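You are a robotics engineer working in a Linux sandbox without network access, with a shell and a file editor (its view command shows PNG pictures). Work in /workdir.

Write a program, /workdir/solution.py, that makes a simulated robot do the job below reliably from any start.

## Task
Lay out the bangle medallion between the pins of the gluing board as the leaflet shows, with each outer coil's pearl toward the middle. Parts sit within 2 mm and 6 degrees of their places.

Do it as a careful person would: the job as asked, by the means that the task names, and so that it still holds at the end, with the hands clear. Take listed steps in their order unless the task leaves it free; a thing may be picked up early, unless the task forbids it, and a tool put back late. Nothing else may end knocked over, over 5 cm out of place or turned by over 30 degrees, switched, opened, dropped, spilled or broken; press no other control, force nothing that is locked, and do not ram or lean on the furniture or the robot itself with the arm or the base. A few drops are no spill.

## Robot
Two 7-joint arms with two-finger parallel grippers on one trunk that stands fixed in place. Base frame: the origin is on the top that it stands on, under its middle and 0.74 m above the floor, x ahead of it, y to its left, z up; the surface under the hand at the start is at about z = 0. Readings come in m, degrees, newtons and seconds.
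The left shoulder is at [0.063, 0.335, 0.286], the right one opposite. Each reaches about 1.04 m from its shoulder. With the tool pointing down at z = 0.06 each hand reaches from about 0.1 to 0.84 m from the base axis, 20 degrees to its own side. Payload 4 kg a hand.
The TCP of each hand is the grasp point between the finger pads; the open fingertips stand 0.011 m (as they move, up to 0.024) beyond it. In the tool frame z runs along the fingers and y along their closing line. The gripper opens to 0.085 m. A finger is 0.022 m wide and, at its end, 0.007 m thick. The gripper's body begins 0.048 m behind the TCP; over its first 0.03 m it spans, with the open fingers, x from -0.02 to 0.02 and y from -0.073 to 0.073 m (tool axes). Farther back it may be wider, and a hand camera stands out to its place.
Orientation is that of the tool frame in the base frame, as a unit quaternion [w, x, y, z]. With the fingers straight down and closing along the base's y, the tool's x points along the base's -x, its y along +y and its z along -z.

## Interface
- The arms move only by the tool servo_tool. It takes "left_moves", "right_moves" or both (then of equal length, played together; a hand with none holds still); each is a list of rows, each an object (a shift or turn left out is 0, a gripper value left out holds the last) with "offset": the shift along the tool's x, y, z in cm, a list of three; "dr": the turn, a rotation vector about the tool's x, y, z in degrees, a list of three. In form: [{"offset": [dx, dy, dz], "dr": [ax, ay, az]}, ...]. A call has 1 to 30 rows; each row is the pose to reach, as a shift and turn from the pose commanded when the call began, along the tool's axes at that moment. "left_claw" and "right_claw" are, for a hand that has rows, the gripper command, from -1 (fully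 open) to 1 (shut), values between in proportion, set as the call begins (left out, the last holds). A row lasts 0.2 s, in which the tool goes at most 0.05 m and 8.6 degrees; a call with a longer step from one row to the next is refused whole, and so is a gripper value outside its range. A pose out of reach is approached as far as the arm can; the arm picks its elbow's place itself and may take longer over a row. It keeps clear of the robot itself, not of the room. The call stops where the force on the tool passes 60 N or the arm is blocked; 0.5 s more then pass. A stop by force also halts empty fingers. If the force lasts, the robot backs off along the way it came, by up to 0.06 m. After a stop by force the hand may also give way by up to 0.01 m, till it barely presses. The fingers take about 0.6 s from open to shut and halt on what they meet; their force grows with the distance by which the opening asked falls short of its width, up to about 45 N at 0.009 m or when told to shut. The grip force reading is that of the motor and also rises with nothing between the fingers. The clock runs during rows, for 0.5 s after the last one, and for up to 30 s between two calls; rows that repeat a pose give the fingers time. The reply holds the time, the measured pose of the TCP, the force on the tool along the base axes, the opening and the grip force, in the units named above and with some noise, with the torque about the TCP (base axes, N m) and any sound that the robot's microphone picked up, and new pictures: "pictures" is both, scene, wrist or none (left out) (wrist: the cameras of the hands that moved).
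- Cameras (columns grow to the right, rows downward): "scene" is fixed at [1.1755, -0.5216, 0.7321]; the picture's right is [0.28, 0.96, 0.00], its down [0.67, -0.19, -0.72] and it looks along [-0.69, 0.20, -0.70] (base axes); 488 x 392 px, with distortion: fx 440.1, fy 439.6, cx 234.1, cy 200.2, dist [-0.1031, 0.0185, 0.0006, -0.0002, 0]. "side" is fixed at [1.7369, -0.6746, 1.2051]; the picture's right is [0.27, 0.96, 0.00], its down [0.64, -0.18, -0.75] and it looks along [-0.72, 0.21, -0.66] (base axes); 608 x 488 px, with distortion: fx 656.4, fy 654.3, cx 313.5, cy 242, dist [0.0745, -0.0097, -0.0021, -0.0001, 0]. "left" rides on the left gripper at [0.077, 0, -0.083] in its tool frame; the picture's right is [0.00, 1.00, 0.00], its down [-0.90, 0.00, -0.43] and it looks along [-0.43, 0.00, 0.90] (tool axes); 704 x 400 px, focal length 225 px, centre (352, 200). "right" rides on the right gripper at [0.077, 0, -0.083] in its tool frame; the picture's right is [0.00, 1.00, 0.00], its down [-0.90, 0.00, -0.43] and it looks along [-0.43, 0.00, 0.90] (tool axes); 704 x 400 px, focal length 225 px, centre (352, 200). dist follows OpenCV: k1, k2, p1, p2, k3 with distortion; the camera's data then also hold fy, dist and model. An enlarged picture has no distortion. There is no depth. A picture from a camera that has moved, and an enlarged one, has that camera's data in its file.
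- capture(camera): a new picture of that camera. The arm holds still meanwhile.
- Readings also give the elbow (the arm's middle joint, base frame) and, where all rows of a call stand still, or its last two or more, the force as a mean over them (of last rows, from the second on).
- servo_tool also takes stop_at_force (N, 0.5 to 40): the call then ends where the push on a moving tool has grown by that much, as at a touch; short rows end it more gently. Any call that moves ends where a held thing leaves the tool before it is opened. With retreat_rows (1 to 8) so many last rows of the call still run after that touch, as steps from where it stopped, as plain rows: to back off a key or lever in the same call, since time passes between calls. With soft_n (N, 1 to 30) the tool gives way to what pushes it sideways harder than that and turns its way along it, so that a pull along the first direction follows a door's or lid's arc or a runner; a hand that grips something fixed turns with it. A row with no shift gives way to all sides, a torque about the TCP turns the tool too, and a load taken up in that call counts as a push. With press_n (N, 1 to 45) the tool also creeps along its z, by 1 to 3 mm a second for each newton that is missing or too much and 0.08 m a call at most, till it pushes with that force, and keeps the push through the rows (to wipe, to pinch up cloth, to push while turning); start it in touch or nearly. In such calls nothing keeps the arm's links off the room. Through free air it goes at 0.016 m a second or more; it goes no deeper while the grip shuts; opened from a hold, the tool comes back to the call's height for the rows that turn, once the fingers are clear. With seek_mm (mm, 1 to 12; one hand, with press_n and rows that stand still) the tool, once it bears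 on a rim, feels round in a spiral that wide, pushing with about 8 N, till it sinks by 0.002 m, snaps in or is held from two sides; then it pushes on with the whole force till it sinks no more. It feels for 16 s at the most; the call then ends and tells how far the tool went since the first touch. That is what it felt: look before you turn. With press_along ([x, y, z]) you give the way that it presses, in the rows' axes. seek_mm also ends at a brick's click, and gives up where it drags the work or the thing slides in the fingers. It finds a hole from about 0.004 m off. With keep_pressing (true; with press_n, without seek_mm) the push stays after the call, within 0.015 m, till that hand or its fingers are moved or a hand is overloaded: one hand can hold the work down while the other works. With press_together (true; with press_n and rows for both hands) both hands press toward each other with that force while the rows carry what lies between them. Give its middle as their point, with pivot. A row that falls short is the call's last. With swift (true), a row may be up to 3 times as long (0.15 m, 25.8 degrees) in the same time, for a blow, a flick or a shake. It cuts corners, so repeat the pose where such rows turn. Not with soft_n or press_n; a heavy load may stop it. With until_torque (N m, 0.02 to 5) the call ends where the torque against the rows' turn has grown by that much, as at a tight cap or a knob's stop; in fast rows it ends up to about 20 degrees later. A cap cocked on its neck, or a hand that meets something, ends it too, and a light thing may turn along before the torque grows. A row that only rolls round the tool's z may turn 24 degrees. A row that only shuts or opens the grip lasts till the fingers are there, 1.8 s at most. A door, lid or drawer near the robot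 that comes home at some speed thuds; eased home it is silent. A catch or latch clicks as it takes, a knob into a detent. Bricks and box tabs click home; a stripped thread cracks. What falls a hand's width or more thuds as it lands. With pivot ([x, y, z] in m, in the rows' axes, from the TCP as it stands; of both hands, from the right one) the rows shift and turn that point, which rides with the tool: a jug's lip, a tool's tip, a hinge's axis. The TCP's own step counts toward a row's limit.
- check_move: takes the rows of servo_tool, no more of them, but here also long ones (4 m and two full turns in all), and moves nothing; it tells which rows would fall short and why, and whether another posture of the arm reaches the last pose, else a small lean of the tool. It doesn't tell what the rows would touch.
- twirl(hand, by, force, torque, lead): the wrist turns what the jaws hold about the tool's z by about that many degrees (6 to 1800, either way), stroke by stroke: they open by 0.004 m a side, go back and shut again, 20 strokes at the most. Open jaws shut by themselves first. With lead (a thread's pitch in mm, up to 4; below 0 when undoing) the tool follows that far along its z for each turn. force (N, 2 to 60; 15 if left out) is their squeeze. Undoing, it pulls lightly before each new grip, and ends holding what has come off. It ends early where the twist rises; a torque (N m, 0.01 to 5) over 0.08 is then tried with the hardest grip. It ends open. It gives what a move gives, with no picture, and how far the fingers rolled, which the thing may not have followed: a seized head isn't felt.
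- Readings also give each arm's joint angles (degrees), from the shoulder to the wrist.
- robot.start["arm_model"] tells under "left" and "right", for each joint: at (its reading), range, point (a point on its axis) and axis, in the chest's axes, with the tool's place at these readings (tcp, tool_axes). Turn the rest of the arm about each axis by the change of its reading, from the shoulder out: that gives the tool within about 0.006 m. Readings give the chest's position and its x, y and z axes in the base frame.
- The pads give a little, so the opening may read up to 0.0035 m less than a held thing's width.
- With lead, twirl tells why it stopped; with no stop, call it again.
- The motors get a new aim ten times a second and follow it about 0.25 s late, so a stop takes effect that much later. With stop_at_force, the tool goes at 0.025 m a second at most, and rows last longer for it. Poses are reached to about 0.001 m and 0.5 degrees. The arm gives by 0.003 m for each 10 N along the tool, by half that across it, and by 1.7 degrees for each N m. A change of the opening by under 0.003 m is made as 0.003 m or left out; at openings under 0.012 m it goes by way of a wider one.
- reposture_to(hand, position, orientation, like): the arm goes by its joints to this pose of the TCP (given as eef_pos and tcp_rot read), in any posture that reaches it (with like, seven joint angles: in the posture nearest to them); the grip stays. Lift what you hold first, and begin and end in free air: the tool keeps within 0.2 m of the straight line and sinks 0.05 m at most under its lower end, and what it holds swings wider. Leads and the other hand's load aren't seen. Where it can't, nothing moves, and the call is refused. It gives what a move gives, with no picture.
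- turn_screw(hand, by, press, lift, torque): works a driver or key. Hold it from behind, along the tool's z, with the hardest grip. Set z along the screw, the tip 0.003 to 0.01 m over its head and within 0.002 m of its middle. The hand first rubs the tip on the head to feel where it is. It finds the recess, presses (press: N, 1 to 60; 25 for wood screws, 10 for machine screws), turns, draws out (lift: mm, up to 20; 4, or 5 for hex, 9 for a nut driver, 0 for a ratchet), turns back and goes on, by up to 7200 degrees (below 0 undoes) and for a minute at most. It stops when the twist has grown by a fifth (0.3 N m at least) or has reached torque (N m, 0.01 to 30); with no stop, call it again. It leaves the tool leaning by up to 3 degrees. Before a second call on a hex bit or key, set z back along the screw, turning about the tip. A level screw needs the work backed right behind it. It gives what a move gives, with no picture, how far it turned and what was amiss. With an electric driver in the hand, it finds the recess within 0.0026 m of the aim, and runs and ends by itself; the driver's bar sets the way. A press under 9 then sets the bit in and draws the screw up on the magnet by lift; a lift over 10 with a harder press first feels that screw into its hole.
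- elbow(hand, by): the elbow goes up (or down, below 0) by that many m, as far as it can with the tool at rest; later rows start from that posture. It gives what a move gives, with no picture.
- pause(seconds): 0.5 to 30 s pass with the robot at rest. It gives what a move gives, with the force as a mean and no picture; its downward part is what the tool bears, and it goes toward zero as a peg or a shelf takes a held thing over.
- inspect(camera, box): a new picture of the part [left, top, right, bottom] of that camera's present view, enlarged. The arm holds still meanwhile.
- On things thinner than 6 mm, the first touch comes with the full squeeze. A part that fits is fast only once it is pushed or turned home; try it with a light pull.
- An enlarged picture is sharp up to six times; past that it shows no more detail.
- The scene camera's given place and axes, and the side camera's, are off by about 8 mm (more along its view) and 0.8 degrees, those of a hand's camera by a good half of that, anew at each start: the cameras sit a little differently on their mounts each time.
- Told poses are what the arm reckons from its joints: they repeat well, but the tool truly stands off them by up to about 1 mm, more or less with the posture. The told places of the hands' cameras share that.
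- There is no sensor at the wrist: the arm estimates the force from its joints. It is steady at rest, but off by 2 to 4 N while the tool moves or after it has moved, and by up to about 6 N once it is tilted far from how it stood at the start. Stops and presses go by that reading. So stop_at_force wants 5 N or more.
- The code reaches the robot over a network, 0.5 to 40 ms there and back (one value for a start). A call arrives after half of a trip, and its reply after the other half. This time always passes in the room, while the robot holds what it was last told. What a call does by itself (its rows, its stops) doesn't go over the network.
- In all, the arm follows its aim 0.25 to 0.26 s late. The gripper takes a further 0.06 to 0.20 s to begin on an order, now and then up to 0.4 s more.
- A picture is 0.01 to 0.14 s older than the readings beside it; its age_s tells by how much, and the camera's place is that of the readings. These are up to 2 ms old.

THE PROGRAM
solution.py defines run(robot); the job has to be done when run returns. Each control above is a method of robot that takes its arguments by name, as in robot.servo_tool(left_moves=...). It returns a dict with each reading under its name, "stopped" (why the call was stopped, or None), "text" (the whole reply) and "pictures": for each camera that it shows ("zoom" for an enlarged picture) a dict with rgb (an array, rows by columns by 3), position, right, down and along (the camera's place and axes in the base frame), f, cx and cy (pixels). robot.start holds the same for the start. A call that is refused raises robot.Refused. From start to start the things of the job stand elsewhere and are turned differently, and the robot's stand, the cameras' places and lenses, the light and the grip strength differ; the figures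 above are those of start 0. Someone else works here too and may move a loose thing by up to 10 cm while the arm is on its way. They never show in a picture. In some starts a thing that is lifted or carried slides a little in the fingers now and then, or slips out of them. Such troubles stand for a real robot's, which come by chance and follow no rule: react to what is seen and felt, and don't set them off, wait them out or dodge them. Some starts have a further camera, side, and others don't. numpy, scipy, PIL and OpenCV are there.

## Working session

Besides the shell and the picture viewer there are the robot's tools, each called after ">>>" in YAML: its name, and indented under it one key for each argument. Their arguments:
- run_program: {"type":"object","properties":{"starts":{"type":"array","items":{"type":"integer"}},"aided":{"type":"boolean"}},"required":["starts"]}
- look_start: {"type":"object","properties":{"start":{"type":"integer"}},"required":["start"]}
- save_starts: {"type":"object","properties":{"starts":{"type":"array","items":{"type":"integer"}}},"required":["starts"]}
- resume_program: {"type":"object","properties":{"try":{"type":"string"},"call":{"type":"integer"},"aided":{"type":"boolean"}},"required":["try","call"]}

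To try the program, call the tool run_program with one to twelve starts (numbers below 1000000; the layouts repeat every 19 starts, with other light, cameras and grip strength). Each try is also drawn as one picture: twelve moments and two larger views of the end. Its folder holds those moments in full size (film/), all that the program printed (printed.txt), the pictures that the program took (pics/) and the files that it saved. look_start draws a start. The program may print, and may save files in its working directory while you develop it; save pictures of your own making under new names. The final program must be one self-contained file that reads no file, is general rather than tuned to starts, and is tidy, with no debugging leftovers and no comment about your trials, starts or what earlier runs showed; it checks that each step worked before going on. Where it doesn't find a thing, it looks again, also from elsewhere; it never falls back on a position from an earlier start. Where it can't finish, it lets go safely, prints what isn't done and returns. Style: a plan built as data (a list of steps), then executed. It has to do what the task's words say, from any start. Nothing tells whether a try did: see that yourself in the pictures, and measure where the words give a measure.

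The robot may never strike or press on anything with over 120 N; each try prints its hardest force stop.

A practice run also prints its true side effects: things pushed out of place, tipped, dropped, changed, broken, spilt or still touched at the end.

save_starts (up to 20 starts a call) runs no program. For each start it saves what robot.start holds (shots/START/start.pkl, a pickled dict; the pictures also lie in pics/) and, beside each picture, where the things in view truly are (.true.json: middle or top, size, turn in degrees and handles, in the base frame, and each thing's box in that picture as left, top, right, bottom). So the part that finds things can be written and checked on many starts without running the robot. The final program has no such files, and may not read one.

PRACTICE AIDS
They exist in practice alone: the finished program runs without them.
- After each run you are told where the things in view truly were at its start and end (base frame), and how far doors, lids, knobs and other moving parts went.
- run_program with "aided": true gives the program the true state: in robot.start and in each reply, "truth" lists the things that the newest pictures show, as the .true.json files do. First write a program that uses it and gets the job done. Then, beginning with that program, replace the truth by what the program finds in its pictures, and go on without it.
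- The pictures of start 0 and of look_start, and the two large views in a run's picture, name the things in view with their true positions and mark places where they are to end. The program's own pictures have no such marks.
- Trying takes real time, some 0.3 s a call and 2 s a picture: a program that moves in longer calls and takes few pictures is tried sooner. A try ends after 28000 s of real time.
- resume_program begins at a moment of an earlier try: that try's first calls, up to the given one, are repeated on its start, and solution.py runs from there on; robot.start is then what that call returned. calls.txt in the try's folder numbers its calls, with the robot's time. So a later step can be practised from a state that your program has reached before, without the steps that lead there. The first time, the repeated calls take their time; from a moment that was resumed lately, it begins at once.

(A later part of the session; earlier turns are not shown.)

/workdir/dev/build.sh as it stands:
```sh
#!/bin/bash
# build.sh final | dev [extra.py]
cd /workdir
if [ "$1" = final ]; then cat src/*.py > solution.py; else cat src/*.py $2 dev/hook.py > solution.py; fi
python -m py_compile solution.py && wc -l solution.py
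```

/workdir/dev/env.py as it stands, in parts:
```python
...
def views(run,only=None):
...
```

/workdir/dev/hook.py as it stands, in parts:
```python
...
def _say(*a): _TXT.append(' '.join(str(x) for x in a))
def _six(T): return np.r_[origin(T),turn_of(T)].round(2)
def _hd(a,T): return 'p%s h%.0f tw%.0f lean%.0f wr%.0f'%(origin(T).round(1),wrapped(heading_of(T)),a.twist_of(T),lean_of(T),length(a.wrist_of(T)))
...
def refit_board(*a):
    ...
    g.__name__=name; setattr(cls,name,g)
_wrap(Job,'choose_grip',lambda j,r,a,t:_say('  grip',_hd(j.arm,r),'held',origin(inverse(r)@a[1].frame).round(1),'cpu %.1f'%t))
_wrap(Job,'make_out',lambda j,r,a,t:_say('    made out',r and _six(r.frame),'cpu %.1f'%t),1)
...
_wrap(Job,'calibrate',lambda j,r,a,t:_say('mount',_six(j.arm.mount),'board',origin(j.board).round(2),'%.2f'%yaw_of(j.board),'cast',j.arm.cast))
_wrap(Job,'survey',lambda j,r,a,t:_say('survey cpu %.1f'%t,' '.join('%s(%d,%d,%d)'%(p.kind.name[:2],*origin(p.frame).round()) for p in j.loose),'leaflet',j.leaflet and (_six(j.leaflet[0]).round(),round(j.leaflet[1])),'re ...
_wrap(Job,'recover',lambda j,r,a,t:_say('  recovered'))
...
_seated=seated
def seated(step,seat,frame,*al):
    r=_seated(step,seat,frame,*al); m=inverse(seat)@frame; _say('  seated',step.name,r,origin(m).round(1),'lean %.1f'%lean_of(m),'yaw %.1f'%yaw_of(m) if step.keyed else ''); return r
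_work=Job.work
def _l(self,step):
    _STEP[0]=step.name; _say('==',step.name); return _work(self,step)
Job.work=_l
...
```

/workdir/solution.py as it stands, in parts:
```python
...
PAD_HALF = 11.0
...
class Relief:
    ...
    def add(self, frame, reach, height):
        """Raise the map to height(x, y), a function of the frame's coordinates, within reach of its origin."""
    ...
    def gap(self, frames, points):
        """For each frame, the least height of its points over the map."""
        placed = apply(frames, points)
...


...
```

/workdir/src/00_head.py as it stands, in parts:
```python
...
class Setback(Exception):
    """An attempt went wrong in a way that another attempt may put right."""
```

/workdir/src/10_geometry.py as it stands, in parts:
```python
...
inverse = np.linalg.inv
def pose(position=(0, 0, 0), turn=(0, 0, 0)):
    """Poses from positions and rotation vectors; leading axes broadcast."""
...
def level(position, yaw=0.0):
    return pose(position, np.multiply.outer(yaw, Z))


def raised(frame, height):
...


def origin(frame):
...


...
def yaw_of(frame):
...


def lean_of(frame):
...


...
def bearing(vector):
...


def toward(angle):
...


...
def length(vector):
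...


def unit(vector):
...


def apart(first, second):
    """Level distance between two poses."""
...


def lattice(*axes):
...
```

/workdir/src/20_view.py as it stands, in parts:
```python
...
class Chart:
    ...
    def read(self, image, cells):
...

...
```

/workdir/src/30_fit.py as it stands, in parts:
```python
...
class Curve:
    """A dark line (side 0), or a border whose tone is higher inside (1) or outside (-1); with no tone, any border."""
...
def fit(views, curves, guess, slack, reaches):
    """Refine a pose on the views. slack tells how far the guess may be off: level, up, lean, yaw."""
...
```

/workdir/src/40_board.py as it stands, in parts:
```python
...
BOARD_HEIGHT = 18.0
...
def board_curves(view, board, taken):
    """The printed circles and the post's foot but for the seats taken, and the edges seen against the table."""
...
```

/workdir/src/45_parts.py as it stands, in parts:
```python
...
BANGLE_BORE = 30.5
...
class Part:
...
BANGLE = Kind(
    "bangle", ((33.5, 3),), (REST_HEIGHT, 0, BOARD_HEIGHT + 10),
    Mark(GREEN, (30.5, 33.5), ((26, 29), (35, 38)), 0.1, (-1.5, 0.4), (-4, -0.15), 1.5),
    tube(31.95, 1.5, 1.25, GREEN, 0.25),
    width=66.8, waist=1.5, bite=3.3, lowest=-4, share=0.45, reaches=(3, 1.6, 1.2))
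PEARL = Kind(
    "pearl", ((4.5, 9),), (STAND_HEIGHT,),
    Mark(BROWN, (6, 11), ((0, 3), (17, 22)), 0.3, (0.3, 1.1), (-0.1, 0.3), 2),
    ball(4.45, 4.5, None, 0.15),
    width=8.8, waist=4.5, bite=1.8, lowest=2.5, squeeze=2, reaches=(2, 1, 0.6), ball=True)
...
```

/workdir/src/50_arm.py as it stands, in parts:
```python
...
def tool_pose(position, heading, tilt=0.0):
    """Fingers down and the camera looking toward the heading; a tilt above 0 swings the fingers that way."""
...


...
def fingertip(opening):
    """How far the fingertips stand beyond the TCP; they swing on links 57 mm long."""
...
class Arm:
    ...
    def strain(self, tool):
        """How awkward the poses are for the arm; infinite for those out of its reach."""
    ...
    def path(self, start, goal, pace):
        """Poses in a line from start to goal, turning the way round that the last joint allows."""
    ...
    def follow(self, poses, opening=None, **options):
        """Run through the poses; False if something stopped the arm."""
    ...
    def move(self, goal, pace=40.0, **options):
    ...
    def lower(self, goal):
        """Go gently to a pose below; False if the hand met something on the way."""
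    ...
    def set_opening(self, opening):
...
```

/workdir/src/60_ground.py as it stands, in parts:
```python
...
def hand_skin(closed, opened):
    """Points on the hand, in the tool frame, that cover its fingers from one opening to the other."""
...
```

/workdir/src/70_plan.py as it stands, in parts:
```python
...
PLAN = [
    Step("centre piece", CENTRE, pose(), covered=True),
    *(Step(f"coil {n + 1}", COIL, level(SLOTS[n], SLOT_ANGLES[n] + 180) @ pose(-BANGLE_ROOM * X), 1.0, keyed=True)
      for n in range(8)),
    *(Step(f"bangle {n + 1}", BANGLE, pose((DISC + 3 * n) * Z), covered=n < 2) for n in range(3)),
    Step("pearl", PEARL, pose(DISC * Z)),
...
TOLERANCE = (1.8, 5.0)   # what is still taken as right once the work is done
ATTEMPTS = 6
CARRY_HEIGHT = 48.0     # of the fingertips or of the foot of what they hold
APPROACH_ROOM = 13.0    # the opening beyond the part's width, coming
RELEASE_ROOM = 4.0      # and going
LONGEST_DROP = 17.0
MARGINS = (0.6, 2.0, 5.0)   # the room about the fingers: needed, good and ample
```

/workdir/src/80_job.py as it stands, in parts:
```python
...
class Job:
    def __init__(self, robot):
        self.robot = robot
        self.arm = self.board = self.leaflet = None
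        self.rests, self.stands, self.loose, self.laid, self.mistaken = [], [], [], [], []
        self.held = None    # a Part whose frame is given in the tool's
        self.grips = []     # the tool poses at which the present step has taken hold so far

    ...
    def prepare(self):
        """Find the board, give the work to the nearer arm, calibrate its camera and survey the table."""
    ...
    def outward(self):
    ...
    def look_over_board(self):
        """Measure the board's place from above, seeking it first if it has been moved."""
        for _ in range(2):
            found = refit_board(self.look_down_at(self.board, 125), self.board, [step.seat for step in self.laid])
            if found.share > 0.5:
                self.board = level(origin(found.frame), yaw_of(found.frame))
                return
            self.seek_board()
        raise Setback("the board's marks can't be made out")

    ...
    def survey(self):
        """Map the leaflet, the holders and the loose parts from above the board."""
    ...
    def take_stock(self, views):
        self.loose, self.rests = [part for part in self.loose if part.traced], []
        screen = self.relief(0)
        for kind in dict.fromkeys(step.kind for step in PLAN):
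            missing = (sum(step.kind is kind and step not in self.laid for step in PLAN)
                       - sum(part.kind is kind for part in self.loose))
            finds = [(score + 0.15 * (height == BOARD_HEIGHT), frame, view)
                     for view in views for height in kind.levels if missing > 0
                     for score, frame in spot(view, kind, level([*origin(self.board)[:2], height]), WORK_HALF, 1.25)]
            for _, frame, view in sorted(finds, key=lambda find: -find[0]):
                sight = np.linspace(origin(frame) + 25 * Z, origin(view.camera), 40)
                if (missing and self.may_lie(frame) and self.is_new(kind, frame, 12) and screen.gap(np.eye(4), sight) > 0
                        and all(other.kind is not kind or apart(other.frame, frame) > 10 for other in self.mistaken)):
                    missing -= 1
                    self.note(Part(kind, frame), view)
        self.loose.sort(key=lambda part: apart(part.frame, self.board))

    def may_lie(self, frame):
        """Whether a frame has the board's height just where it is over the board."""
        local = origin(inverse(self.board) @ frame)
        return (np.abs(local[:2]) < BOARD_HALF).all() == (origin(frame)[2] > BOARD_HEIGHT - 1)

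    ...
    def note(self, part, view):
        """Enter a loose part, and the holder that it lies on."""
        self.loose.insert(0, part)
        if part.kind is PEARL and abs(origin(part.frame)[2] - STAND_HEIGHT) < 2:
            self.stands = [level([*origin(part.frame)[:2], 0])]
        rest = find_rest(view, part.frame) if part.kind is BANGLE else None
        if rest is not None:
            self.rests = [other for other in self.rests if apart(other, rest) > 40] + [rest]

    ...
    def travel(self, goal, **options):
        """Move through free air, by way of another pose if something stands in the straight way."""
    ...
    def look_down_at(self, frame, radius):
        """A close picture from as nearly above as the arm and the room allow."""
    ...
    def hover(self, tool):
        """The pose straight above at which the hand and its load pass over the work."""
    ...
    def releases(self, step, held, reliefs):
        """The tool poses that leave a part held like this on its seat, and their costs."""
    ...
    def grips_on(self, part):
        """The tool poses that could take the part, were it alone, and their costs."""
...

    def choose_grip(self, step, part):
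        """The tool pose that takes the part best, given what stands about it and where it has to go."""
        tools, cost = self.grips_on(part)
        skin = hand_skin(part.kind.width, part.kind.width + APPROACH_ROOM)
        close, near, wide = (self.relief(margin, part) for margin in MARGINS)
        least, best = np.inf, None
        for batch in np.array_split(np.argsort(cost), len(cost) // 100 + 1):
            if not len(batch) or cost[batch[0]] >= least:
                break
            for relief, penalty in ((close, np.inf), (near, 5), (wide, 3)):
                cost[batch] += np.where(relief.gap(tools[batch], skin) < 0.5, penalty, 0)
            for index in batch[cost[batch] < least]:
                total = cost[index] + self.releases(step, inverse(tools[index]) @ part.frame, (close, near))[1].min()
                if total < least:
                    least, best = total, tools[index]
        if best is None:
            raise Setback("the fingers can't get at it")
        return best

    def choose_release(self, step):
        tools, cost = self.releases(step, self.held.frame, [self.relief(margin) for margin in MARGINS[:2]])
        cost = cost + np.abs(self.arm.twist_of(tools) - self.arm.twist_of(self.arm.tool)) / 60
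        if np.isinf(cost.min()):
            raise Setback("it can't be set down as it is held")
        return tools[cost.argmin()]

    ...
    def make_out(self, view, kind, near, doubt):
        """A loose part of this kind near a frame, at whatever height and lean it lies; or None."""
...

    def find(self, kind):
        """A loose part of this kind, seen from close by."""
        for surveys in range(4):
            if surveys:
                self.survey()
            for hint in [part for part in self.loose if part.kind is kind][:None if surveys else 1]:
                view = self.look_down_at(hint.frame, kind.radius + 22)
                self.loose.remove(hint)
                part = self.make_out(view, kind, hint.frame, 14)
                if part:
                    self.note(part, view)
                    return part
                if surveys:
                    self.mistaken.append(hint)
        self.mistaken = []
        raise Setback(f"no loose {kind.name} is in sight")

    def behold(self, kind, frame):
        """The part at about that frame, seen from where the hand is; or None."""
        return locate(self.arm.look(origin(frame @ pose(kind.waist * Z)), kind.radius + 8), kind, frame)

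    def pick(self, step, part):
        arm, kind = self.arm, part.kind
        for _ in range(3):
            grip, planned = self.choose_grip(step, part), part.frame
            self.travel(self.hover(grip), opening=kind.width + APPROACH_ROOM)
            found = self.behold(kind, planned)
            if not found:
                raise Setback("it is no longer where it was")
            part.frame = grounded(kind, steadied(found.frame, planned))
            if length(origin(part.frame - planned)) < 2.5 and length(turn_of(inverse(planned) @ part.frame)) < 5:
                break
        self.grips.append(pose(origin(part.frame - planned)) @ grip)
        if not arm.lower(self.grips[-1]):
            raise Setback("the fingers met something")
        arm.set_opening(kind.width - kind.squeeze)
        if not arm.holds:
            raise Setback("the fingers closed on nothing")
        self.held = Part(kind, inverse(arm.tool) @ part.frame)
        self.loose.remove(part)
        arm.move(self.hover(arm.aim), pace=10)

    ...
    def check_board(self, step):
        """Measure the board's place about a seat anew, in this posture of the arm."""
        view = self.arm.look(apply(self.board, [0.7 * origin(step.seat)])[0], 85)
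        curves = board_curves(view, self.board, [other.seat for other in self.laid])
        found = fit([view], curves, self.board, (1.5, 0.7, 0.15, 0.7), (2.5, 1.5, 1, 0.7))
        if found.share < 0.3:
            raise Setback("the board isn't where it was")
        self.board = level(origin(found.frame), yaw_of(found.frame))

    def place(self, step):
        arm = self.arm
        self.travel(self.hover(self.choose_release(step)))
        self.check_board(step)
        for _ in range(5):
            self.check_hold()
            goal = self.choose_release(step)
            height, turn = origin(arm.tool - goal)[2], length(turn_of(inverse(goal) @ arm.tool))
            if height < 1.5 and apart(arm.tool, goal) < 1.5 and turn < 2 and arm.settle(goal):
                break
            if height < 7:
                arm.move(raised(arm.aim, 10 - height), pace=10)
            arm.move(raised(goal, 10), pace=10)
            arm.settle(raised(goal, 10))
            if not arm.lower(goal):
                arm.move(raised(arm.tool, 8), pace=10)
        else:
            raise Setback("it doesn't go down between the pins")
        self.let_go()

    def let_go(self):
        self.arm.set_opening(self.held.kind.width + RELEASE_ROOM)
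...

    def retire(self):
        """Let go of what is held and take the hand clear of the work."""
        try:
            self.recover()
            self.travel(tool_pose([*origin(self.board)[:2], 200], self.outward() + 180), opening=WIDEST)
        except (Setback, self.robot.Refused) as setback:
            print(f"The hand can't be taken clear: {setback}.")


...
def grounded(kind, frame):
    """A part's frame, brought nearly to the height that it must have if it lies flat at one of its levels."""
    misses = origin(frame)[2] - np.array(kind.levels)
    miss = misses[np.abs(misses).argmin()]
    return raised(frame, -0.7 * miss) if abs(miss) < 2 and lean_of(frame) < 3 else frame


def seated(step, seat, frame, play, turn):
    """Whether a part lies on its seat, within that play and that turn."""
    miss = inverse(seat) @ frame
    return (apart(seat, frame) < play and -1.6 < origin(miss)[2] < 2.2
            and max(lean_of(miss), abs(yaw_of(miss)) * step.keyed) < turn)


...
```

```bash
cd /workdir/dev; cat > t36.py <<'EOF'
from env import *
for run in ['014_start1','014_start5','015_start0','015_start9','015_start6','015_start8']:
    V=views(run,lambda n,e:e['step'].startswith('bangle') and e['tag'] in('verify','free_bangle'))
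    for n,v in enumerate(V):
        if not v: continue
        e=v.e; B=e['board']; k=int(e['step'][-1])-1; seat=B@pose((1.2+3*k)*Z)
        rf=lambda s,l: fit([v],BANGLE.curves,s,(3,3,l,.01),BANGLE.reaches)
        f=max((rf(seat@pose(s),8) for s in lattice([-4,0,4],[-4,0,4],[0])),key=lambda f:f.count); m=inverse(seat)@f.frame
        p=rf(pose(origin(f.frame-seat))@seat,0.01); mp=inverse(seat)@p.frame
        tb=[t for t in e['truth'] if t['name']=='thin bangle' and length(1000*np.array(t['centre'][:2])-origin(B)[:2])<9]
        print(run[-6:],k+1,n,e['tag'][:1],'T',max([t['tilt'] for t in tb]+[0]),'free',origin(m).round(1),'l %.1f hi %4.0f'%(lean_of(m),bearing(-m[:2,2])),f.count,'plain',origin(mp).round(1),p.count,'%.2f'%(p.count/f.count))
EOF
python t36.py | sed 's/  */ /g'
```

```text
start1 1 108 v T 10 free [ 1.1 -0.8 6.1] l 9.8 hi -40 178 plain [-0.9 0.2 10.8] 54 0.30
start1 1 133 f T 10 free [ 2.1 -1.3 6. ] l 10.0 hi -42 161 plain [ 1.2 -0. 10.7] 66 0.41
start1 1 145 f T 8 free [ 1.1 -1.4 4.7] l 8.0 hi -49 159 plain [ 0.4 -0.2 9.4] 87 0.55
start1 1 157 f T 0 free [ 0.8 -0.8 0.3] l 0.3 hi -150 170 plain [ 0.8 -0.8 0.2] 170 1.00
start1 1 158 v T 0 free [ 0.9 -1.2 0.2] l 0.3 hi -151 141 plain [ 1. -1.2 0.4] 139 0.99
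start1 2 168 v T 0 free [-0.6 -0. 0.5] l 0.3 hi -105 166 plain [-0.6 -0.1 0.5] 164 0.99
start1 3 174 v T 3 free [-0.7 0.4 2.3] l 3.2 hi 169 160 plain [-1. -1. 1.] 110 0.69
start1 3 179 f T 3 free [-0.8 0.2 2.4] l 3.6 hi 172 152 plain [-0.8 -0.3 1. ] 138 0.91
start1 3 180 v T 0 free [ 1.1 0.1 -3.4] l 3.1 hi 51 125 plain [ 1.2 -1. -5.6] 107 0.86
start1 3 222 f T 0 free [-0. 0.1 1.1] l 0.5 hi -51 139 plain [-0.1 0.2 0.8] 139 1.00
start1 3 223 v T 0 free [-0. -0.5 1.3] l 0.8 hi 64 120 plain [-0.1 -0.5 1.1] 120 1.00
start1 3 228 f T 0 free [-0.6 0.1 0.8] l 0.7 hi -38 143 plain [-0.6 0.2 0.4] 143 1.00
start1 3 229 v T 0 free [-1.2 2. -2.2] l 3.3 hi -158 124 plain [-0.6 1.6 -0. ] 108 0.87
start1 3 245 f T 0 free [0.2 0.5 0.5] l 0.3 hi -66 135 plain [0.2 0.6 0.3] 134 0.99
start1 3 246 v T 0 free [0.2 0.2 0.6] l 0.5 hi -2 128 plain [0.2 0.2 0.4] 132 1.03
start5 1 75 v T 10 free [ 1.7 -2.1 5.8] l 9.1 hi -45 174 plain [ 2.3 -2.4 5.6] 77 0.44
start5 1 80 f T 10 free [ 1.9 -2. 5.3] l 8.8 hi -46 152 plain [ 2.2 -2.4 4.8] 74 0.49
start5 1 92 f T 8 free [ 0.2 -1.2 4.7] l 7.4 hi -83 159 plain [ 0.7 -1. 6.3] 84 0.53
start5 1 93 v T 0 free [-1.1 0.1 0.4] l 0.5 hi 96 129 plain [-1.1 0.2 0.4] 129 1.00
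start5 2 101 v T 0 free [-1.5 -1.9 -4.8] l 4.4 hi 180 135 plain [-1.9 -2. -5.6] 98 0.73
start5 3 107 v T 0 free [ 0.2 -0.8 -0.1] l 1.4 hi -124 135 plain [ 0.2 -0.7 0.3] 129 0.96
start0 1 101 v T 0 free [ 0.1 0.6 -0.3] l 0.2 hi 163 154 plain [ 0.2 0.5 -0.4] 154 1.00
start0 2 108 v T 0 free [0.9 0.3 0.3] l 0.5 hi -173 136 plain [1. 0.3 0.1] 141 1.04
start0 3 115 v T 0 free [0.8 0.4 0.1] l 0.7 hi -152 142 plain [0.7 0.4 0. ] 140 0.99
start9 1 97 v T 9 free [-0.3 -1. 5. ] l 9.6 hi -86 170 plain [-0.6 -1.9 5.5] 77 0.45
start9 1 102 f T 9 free [-0.4 -1.2 5. ] l 9.3 hi -85 151 plain [-0.6 -0.4 8.6] 87 0.58
start9 1 104 v T 0 free [ 0.1 -0.2 0.4] l 0.2 hi 71 131 plain [ 0.1 -0.2 0.3] 129 0.98
start9 2 111 v T 0 free [-0.6 0.5 0.5] l 0.2 hi -123 147 plain [-0.6 0.6 0.5] 146 0.99
start9 3 118 v T 0 free [-0.4 -0.5 0.4] l 0.3 hi 154 143 plain [-0.4 -0.6 0.2] 142 0.99
start6 1 86 v T 11 free [-0.3 0.8 6.8] l 11.4 hi 113 180 plain [ 1.5 -1.2 5.6] 56 0.31
start6 1 91 f T 11 free [-0.3 0.9 6.9] l 11.4 hi 113 168 plain [ 1. -1.1 7.2] 62 0.37
start6 1 93 v T 0 free [ 0.1 -0.8 -0.1] l 0.3 hi -109 148 plain [ 0.1 -0.8 0. ] 146 0.99
start6 2 100 v T 5 free [-0.2 0.4 3. ] l 5.2 hi 79 169 plain [0.7 0.9 2.2] 81 0.48
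start6 2 105 f T 5 free [-0.3 0.6 3.5] l 5.3 hi 81 157 plain [ 0.2 -1.7 -1.9] 108 0.69
start6 2 107 v T 0 free [-0.5 -0.3 0.4] l 0.3 hi 163 141 plain [-0.5 -0.3 0.4] 141 1.00
start6 3 114 v T 0 free [-0.2 -0.6 0.4] l 0.2 hi -175 159 plain [-0.2 -0.6 0.3] 158 0.99
start8 1 87 v T 10 free [-0.2 0.4 5.6] l 9.5 hi 145 169 plain [-0.6 0.5 4.4] 56 0.33
start8 1 92 f T 10 free [-0.1 0.3 5.5] l 9.8 hi 145 157 plain [-0.7 -0.6 1.6] 84 0.54
start8 1 94 v T 8 free [0.8 0.7 4.5] l 7.9 hi 97 151 plain [ 2.1 -0.5 0.4] 66 0.44
start8 1 110 f T 8 free [0.7 0.6 4.4] l 7.2 hi 101 160 plain [-0.2 -0.7 0.8] 84 0.53
start8 1 112 v T 0 free [0.7 0.3 0.4] l 1.2 hi -159 141 plain [0.6 0.1 0.3] 127 0.90
start8 2 120 v T 0 free [ 0.4 -0.6 0.1] l 0.5 hi -155 151 plain [ 0.6 -0.5 0.4] 153 1.01
start8 3 127 v T 3 free [ 0.6 -1.4 1.3] l 2.4 hi -87 161 plain [ 0.9 -1.4 1.7] 154 0.96
start8 3 132 f T 3 free [ 1. -1.4 1.6] l 1.8 hi -90 122 plain [ 1.1 -1.2 2.1] 136 1.11
start8 3 134 v T 3 free [ 0.8 -1.2 2. ] l 2.0 hi -47 105 plain [ 0.7 -0.9 3.2] 104 0.99
start8 3 148 f T 3 free [ 0.8 -1.7 1.6] l 1.7 hi -49 125 plain [ 0.8 -1.7 1.6] 137 1.10
start8 3 150 v T 3 free [ 0.6 -1.2 2.4] l 1.8 hi -47 107 plain [ 0.5 -0.7 3.6] 113 1.06
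start8 3 164 f T 3 free [ 0.4 -1.7 1.7] l 1.7 hi -44 117 plain [ 0.4 -1.8 1.4] 124 1.06
start8 3 166 v T 0 free [ 0.6 -0.8 0.8] l 0.3 hi 164 120 plain [ 0.6 -0.7 0.9] 117 0.97
```

```bash
cd /workdir/dev; cat > t37.py <<'EOF'
from env import *
def upper(view,frame,lim):
    out=[]
    for c in BANGLE.curves:
        eye=origin(inverse(frame)@view.camera); keep=c.side*unit(np.cross(c.tangents,eye-c.points))[:,2]>lim
        out.append(Curve(c.points[keep],c.tangents[keep],c.tone,c.contrast,c.side,c.swell))
    return out
for run in ['014_start1','014_start5','015_start0','015_start9','015_start6','015_start8']:
    V=views(run,lambda n,e:e['step'] in('bangle 2','bangle 3') and e['tag'] in('verify','free_bangle'))
    for n,v in enumerate(V):
        if not v: continue
        e=v.e; B=e['board']; k=int(e['step'][-1])-1; seat=B@pose((1.2+3*k)*Z); o=[]
        for lim in (-0.3,-0.1):
            f=max((fit([v],upper(v,seat,lim),seat@pose(s),(3,3,8,.01),BANGLE.reaches) for s in lattice([0],[0],[0,3])),key=lambda f:f.count); m=inverse(seat)@f.frame
            o+=[origin(m).round(1),'l %.1f hi %4.0f'%(lean_of(m),bearing(-m[:2,2])),'%.2f |'%f.share]
        tb=[t for t in e['truth'] if t['name']=='thin bangle' and length(1000*np.array(t['centre'][:2])-origin(B)[:2])<9]
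        print(run[-6:],k+1,n,e['tag'][:1],'T',max([t['tilt'] for t in tb]+[0]),*o)
EOF
python t37.py | sed 's/  */ /g'
```

```text
start1 2 168 v T 0 [-0.6 -0.1 0.6] l 0.5 hi -144 0.91 | [-0.6 -0.1 0.6] l 0.6 hi -153 0.91 |
start1 3 174 v T 3 [-0.7 0.4 2.2] l 3.0 hi 164 0.95 | [-0.5 0.1 1.8] l 2.8 hi 169 0.96 |
start1 3 179 f T 3 [-0.7 0.2 2.4] l 3.6 hi 172 0.83 | [-0.7 0.1 2.3] l 3.4 hi 171 0.84 |
start1 3 180 v T 0 [0.2 1.2 1.4] l 1.2 hi 91 0.84 | [0.3 1.3 1.4] l 1.1 hi 102 0.85 |
start1 3 222 f T 0 [0. 0. 1.2] l 0.7 hi -68 0.83 | [0. 0. 1.3] l 0.8 hi -60 0.89 |
start1 3 223 v T 0 [-0. -0.5 1.3] l 0.8 hi 75 0.79 | [-0. -0.5 1.3] l 0.7 hi 71 0.80 |
start1 3 228 f T 0 [-0.5 0. 0.8] l 0.6 hi -63 0.85 | [-0.5 -0. 1. ] l 0.8 hi -63 0.89 |
start1 3 229 v T 0 [0.5 1.2 1.4] l 0.4 hi -3 0.76 | [0.5 1.2 1.4] l 0.6 hi 33 0.75 |
start1 3 245 f T 0 [0.2 0.5 0.5] l 0.5 hi -94 0.81 | [0.3 0.4 0.8] l 0.6 hi -71 0.82 |
start1 3 246 v T 0 [0.2 0.2 0.7] l 0.5 hi -8 0.78 | [0.2 0.2 0.7] l 0.6 hi 18 0.75 |
start5 2 101 v T 0 [0.6 0.5 0.1] l 0.5 hi 124 0.92 | [0.7 0.6 0.3] l 0.6 hi 116 0.94 |
start5 3 107 v T 0 [ 0.3 -0.5 -0. ] l 0.7 hi 61 0.87 | [ 0.4 -0.3 0.1] l 0.7 hi 67 0.88 |
start0 2 108 v T 0 [0.8 0.3 0.3] l 0.4 hi -171 0.92 | [0.9 0.3 0.2] l 0.4 hi -157 0.97 |
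start0 3 115 v T 0 [0.6 0.4 0.2] l 0.4 hi -172 0.90 | [0.6 0.4 0.3] l 0.5 hi -174 0.93 |
start9 2 111 v T 0 [-0.6 0.5 0.3] l 0.0 hi -74 0.90 | [-0.5 0.5 0.2] l 0.1 hi -64 0.94 |
start9 3 118 v T 0 [-0.4 -0.5 0.3] l 0.4 hi 103 0.81 | [-0.4 -0.5 0.2] l 0.2 hi 109 0.90 |
start6 2 100 v T 5 [-0.2 0.4 3. ] l 5.3 hi 79 1.00 | [-0.2 0.4 3. ] l 5.3 hi 78 1.00 |
start6 2 105 f T 5 [-0.3 0.7 3.5] l 5.3 hi 81 0.89 | [-0.3 0.7 3.6] l 5.4 hi 83 0.88 |
start6 2 107 v T 0 [-0.5 -0.2 0.3] l 1.6 hi 47 0.85 | [-0.5 -0.2 0.3] l 1.9 hi 37 0.83 |
start6 3 114 v T 0 [-0.2 -0.6 0.4] l 0.2 hi 117 0.91 | [-0.1 -0.6 0.3] l 0.2 hi -164 0.94 |
start8 2 120 v T 0 [ 0.6 -0.5 0.3] l 0.4 hi -115 0.87 | [ 0.7 -0.4 0.4] l 0.3 hi -103 0.90 |
start8 3 127 v T 3 [ 0.9 -1.2 1.1] l 2.2 hi -17 0.90 | [ 0.9 -1.1 1.2] l 2.1 hi -12 0.89 |
start8 3 132 f T 3 [ 1. -1.2 1.5] l 0.2 hi -85 0.78 | [ 1. -1.2 1.4] l 0.4 hi -111 0.78 |
start8 3 134 v T 3 [ 0.3 -0.6 -0. ] l 6.3 hi 123 0.67 | [ 0.6 -0.9 -1.1] l 5.0 hi 123 0.78 |
start8 3 148 f T 3 [ 0.8 -1.6 1.5] l 0.9 hi 15 0.79 | [ 0.8 -1.5 1.5] l 0.7 hi 20 0.81 |
start8 3 150 v T 3 [ 0.6 -1. 2.6] l 1.5 hi -27 0.77 | [ 0.5 -1.1 2.4] l 1.8 hi -32 0.75 |
start8 3 164 f T 3 [ 0.4 -1.6 1.4] l 0.9 hi 23 0.77 | [ 0.4 -1.6 1.4] l 0.8 hi 19 0.81 |
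start8 3 166 v T 0 [ 0.6 -0.6 0.8] l 0.7 hi 100 0.69 | [ 0.6 -0.4 1.2] l 1.2 hi 161 0.68 |
```

```bash
cd /workdir && python - <<'EOF'
p='src/80_job.py'; s=open(p).read()
def sub(a,b,n=1):
    global s
    assert a in s,a
    s=s.replace(a,b,n)
def block(start,end,new):
    global s
    i=s.index(start); j=s.index(end,i) if end else len(s)
    s=s[:i]+new+s[j:]
sub("""        self.rests, self.stands, self.loose, self.laid, self.mistaken = [], [], [], [], []
""","""        self.rests, self.stands, self.loose, self.mistaken = [], [], [], []
        self.laid, self.doubtful = [], set()    # steps; the doubtful ones lie only near their seats
""")
sub("self.loose, self.rests = [part for part in self.loose if part.traced], []","self.loose = [part for part in self.loose if part.traced]")
sub("""        self.loose.sort(key=lambda part: apart(part.frame, self.board))
""","")
sub("self.loose.insert(0, part)\n        if part.kind is PEARL","self.loose.append(part)\n        if part.kind is PEARL")
sub("refit_board(self.look_down_at(self.board, 125), self.board, [step.seat for step in self.laid])","refit_board(self.look_down_at(self.board, 125), self.board, self.taken())")
sub("""    def may_lie(self, frame):""",'''    def taken(self):
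        """Where the parts lie, in the board's frame."""
        return [step.seat for step in self.laid] + [inverse(self.board) @ part.frame for part in self.loose]

    def may_lie(self, frame):''')
block("    def choose_grip","    def choose_release",'''    def choose_grip(self, step, part):
        """The tool pose and the opening that take the part best, given what stands about it and where it has to go."""
        tools, plain_cost = self.grips_on(part)
        close, near, wide = (self.relief(margin, part) for margin in MARGINS)
        least, best, width = np.inf, None, part.kind.width
        for room, surcharge in APPROACHES:
            cost, skin = plain_cost + surcharge, hand_skin(width, width + room)
            for batch in np.array_split(np.argsort(cost), len(cost) // 100 + 1):
                if not len(batch) or cost[batch[0]] >= least:
                    break
                for relief, penalty in ((close, np.inf), (near, 5), (wide, 3)):
                    cost[batch] += np.where(relief.gap(tools[batch], skin) < 0.5, penalty, 0)
                for index in batch[cost[batch] < least]:
                    held = inverse(tools[index]) @ part.frame
                    total = cost[index] + self.releases(step, held, (close, near))[1].min()
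                    if total < least:
                        least, best = total, (tools[index], width + room)
        if best is None:
            raise Setback("the fingers can't get at it")
        return best

''')
block("    def find(self","    def behold",'''    def find(self, step):
        """The loose part nearest to the step's seat, seen from close by."""
        kind = step.kind
        for surveys in range(4):
            if surveys:
                self.survey()
            hints = [part for part in self.loose if part.kind is kind]
            hints.sort(key=lambda part: (not part.traced, apart(part.frame, self.board @ step.seat)))
            for hint in hints[:None if surveys else 1]:
                view = self.look_down_at(hint.frame, kind.radius + 22)
                self.loose.remove(hint)
                part = self.make_out(view, kind, hint.frame, 14)
                if part:
                    self.note(part, view)
                    return part
                if surveys:
                    self.mistaken.append(hint)
        self.mistaken = []
        raise Setback(f"no loose {kind.name} is in sight")

''')
sub("""            grip, planned = self.choose_grip(step, part), part.frame
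            self.travel(self.hover(grip), opening=kind.width + APPROACH_ROOM)
""","""            (grip, opening), planned = self.choose_grip(step, part), part.frame
            try:
                self.travel(self.hover(grip), opening=opening)
            except Setback:
                self.grips.append(grip)
                raise
""")
sub("""        curves = board_curves(view, self.board, [other.seat for other in self.laid])
        found = fit([view], curves, self.board, (1.5, 0.7, 0.15, 0.7), (2.5, 1.5, 1, 0.7))
""","""        curves = board_curves(view, self.board, self.taken())
        found = fit([view], curves, self.board, (1.5, 0.7, 0.15, 0.7), (2.5, 1.5, 1, 0.7))
""")
block("        self.let_go()\n\n    def let_go","    def retire",'''        return self.let_go(self.board @ step.seat)

    def let_go(self, landing):
        """Open the fingers and lift them; gives the part, which counts as loose at its landing place."""
        part = Part(self.held.kind, landing, traced=True)
        self.arm.set_opening(part.kind.width + RELEASE_ROOM)
        self.held = None
        self.loose.append(part)
        self.arm.move(self.hover(self.arm.aim), pace=8)
        return part

    def free_bangle(self, step):
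        """Push a bangle that leans on a pin or a coil toward its low side, from within, so that it falls into place."""
        arm, opening = self.arm, 34.0
        self.travel(tool_pose(origin(self.board) + 65 * Z, self.outward() + 180), opening=opening)
        self.check_board(step)
        seat = self.board @ step.seat
        found = self.behold(BANGLE, raised(seat, 2))
        if not found:
            raise Setback("it is no longer where it was")
        downhill = bearing(origin(seat - found.frame) + 25 * found.frame[:3, 2])
        slack = np.sqrt(BANGLE_BORE ** 2 - (arm.opening / 2 + 7) ** 2) - PAD_HALF
        height = max(origin(found.frame)[2] - 3, origin(self.board)[2] + 3) + fingertip(arm.opening)
        middles = tool_pose([*origin(seat)[:2], height], downhill + np.array([0, 180]))
        inside, pushed = (pose((slack + beyond) * toward(downhill)) @ middles[arm.strain(middles).argmin()]
                          for beyond in (-4.5, 1.8))
        self.travel(self.hover(inside))
        if arm.lower(inside):
            arm.follow(arm.path(arm.aim, pushed, 2), stop_at_force=8)
            arm.move(inside, pace=3)
        arm.move(self.hover(arm.aim), pace=8)

    def attempt(self, step, limits):
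        """One try at a step; gives the part and whether it is then seen on its seat."""
        part = self.find(step)
        close = apart(part.frame, self.board @ step.seat) < 4
        if close:
            self.check_board(step)
            if seated(step, self.board, part.frame, *limits):
                return part, True
        if close and step.kind is BANGLE:
            self.free_bangle(step)
        else:
            self.pick(step, part)
            part = self.place(step)
        self.check_board(step)
        found = self.behold(step.kind, self.board @ step.seat)
        return part, bool(found) and seated(step, self.board, found.frame, *limits)

    def recover(self):
        """Get the hand up and empty after a setback."""
        arm, held = self.arm, self.held
        if held and not arm.holds:
            self.held = None
            below = level(origin(arm.tool @ held.frame) * [1, 1, 0])
            self.loose.append(Part(held.kind, raised(below, 0 if self.may_lie(below) else BOARD_HEIGHT), traced=True))
        arm.move(self.hover(arm.aim), pace=10)
        if self.held:
            self.travel(self.hover(self.grips[-1]))
            arm.lower(raised(self.grips[-1], 0.5))
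            self.let_go(arm.tool @ held.frame)

    def work(self, step, strict):
        """Carry out a step, with the closer limits for so many tries; after a setback, take stock and start afresh."""
        self.grips, setbacks, shaken = [], 0, False
        for attempt in range(ATTEMPTS):
            try:
                if shaken:
                    self.recover()
                    self.look_over_board()
                if shaken and setbacks > 1:
                    self.survey()
                shaken = False
                part, done = self.attempt(step, (step.play, 3.5) if attempt < strict else TOLERANCE)
                if done:
                    return self.enter(step, part)
                print(f"{step.name}: it doesn't lie on its seat yet.")
            except (Setback, self.robot.Refused) as setback:
                print(f"{step.name}: {setback}.")
                setbacks, shaken = setbacks + 1, True
        self.recover()
        part = self.find(step)
        if not seated(step, self.board, part.frame, 4.5, 12):
            raise Setback(f"the {step.name} can't be laid")
        self.enter(step, part)
        self.doubtful.add(step)

    def enter(self, step, part):
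        self.loose.remove(part)
        self.laid.append(step)
        self.doubtful.discard(step)

    def review(self):
        """Look over the finished work; what isn't seen on its seat counts as loose again."""
        self.look_over_board()
        for step in PLAN:
            if not step.covered and step not in self.doubtful:
                found = self.behold(step.kind, self.board @ step.seat)
                if not (found and seated(step, self.board, found.frame, *TOLERANCE)):
                    self.laid.remove(step)
                    self.loose.append(Part(step.kind, self.board @ step.seat, traced=True))

''')
block("def seated(",None,'''def seated(step, board, frame, play, turn):
    """Whether a part lies on its seat, within that play and that turn. Heights are told less surely."""
    miss = inverse(board @ step.seat) @ frame
    x, y, z = origin(miss)
    return (length([x, y, max(abs(z) - 0.7, 0)]) < play
            and max(lean_of(miss), abs(yaw_of(miss)) * step.keyed) < turn)


def run(robot):
    job = Job(robot)
    try:
        job.prepare()
        for step in PLAN:
            job.work(step, strict=3)
        for _ in range(2):
            job.review()
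            faults = [step for step in PLAN if step not in job.laid]
            for step in faults:
                job.work(step, strict=0)
            if not faults:
                break
    except (Setback, robot.Refused) as setback:
        print(f"Stopping: {setback}.")
    job.retire()
    left = [step.name for step in PLAN if step not in job.laid or step in job.doubtful]
    print(f"Not done, or not seen to be: {', '.join(left)}." if left else "The medallion is laid out.")


''')
open(p,'w').write(s)
p='src/70_plan.py'; s=open(p).read()
sub("APPROACH_ROOM = 13.0    # the opening beyond the part's width, coming\nRELEASE_ROOM = 4.0      # and going\nLONGEST_DROP = 17.0","APPROACHES = ((13.0, 0), (5.0, 10))    # the opening beyond the part's width as the fingers come, and its cost\nRELEASE_ROOM = 4.0      # the same as they go\nLONGEST_DROP = 20.0")
sub("ATTEMPTS = 6","ATTEMPTS = 7")
open(p,'w').write(s)
p='src/80_job.py'; s=open(p).read()
sub("-0.7 * miss","-0.5 * miss"); sub("brought nearly to the height","brought halfway to the height")
open(p,'w').write(s)
p='dev/hook.py'; s=open(p).read()
sub("_hd(j.arm,r),'held',origin(inverse(r)@a[1].frame).round(1)","_hd(j.arm,r[0]),'op',r[1],'held',origin(inverse(r[0])@a[1].frame).round(1)")
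sub("""def seated(step,seat,frame,*al):
    r=_seated(step,seat,frame,*al); m=inverse(seat)@frame;""","""def seated(step,board,frame,*al):
    r=_seated(step,board,frame,*al); m=inverse(board@step.seat)@frame;""")
sub("""def _l(self,step):
    _STEP[0]=step.name; _say('==',step.name); return _work(self,step)""","""def _l(self,step,strict):
    _STEP[0]=step.name; _say('==',step.name); return _work(self,step,strict)""")
sub("j.leaflet and (_six(j.leaflet[0]).round(),round(j.leaflet[1]))","j.leaflet and (_six(j.leaflet[0]).round().tolist(),round(j.leaflet[1]))")
open(p,'w').write(s)
EOF
dev/build.sh dev; sed -n '/== pompom/,$p' runs/015_start6/trace.txt | grep -E 'seated|refit|==' | cut -c1-100 | head -30
```

```text
1421 solution.py
== pompom
  seated pompom True [-0.7 -0.1  0. ] lean 0.0 
== review
    refit [ 533.1  -485.06   17.31] -134.71 share 0.63/87
  seated coil 1 True [-1.2 -0.2  0.7] lean 0.0 yaw 1.0
  seated coil 2 True [-0.7 -0.3  0.4] lean 0.0 yaw -0.7
  seated coil 3 True [-0.3  0.2  0.4] lean 0.0 yaw 4.2
  seated coil 4 True [-0.5  1.2  0.6] lean 0.0 yaw 2.0
  seated coil 5 True [-0.1 -0.2  0.4] lean 0.0 yaw 0.7
  seated coil 6 True [ 0.1 -0.5  0.6] lean 0.0 yaw 3.0
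  seated coil 7 True [-0.8 -0.8  0.7] lean 0.0 yaw 0.5
  seated coil 8 True [-0.4 -0.   0.6] lean 0.0 yaw 2.2
  seated bangle 3 True [ 0.1 -0.4  0.5] lean 0.0 
  seated pearl True [1.6 0.3 0. ] lean 0.0 
  seated hanging ring True [ 0.8  0.2 -0.2] lean 0.0 
  seated pompom True [0.6 0.4 0. ] lean 0.0 
```

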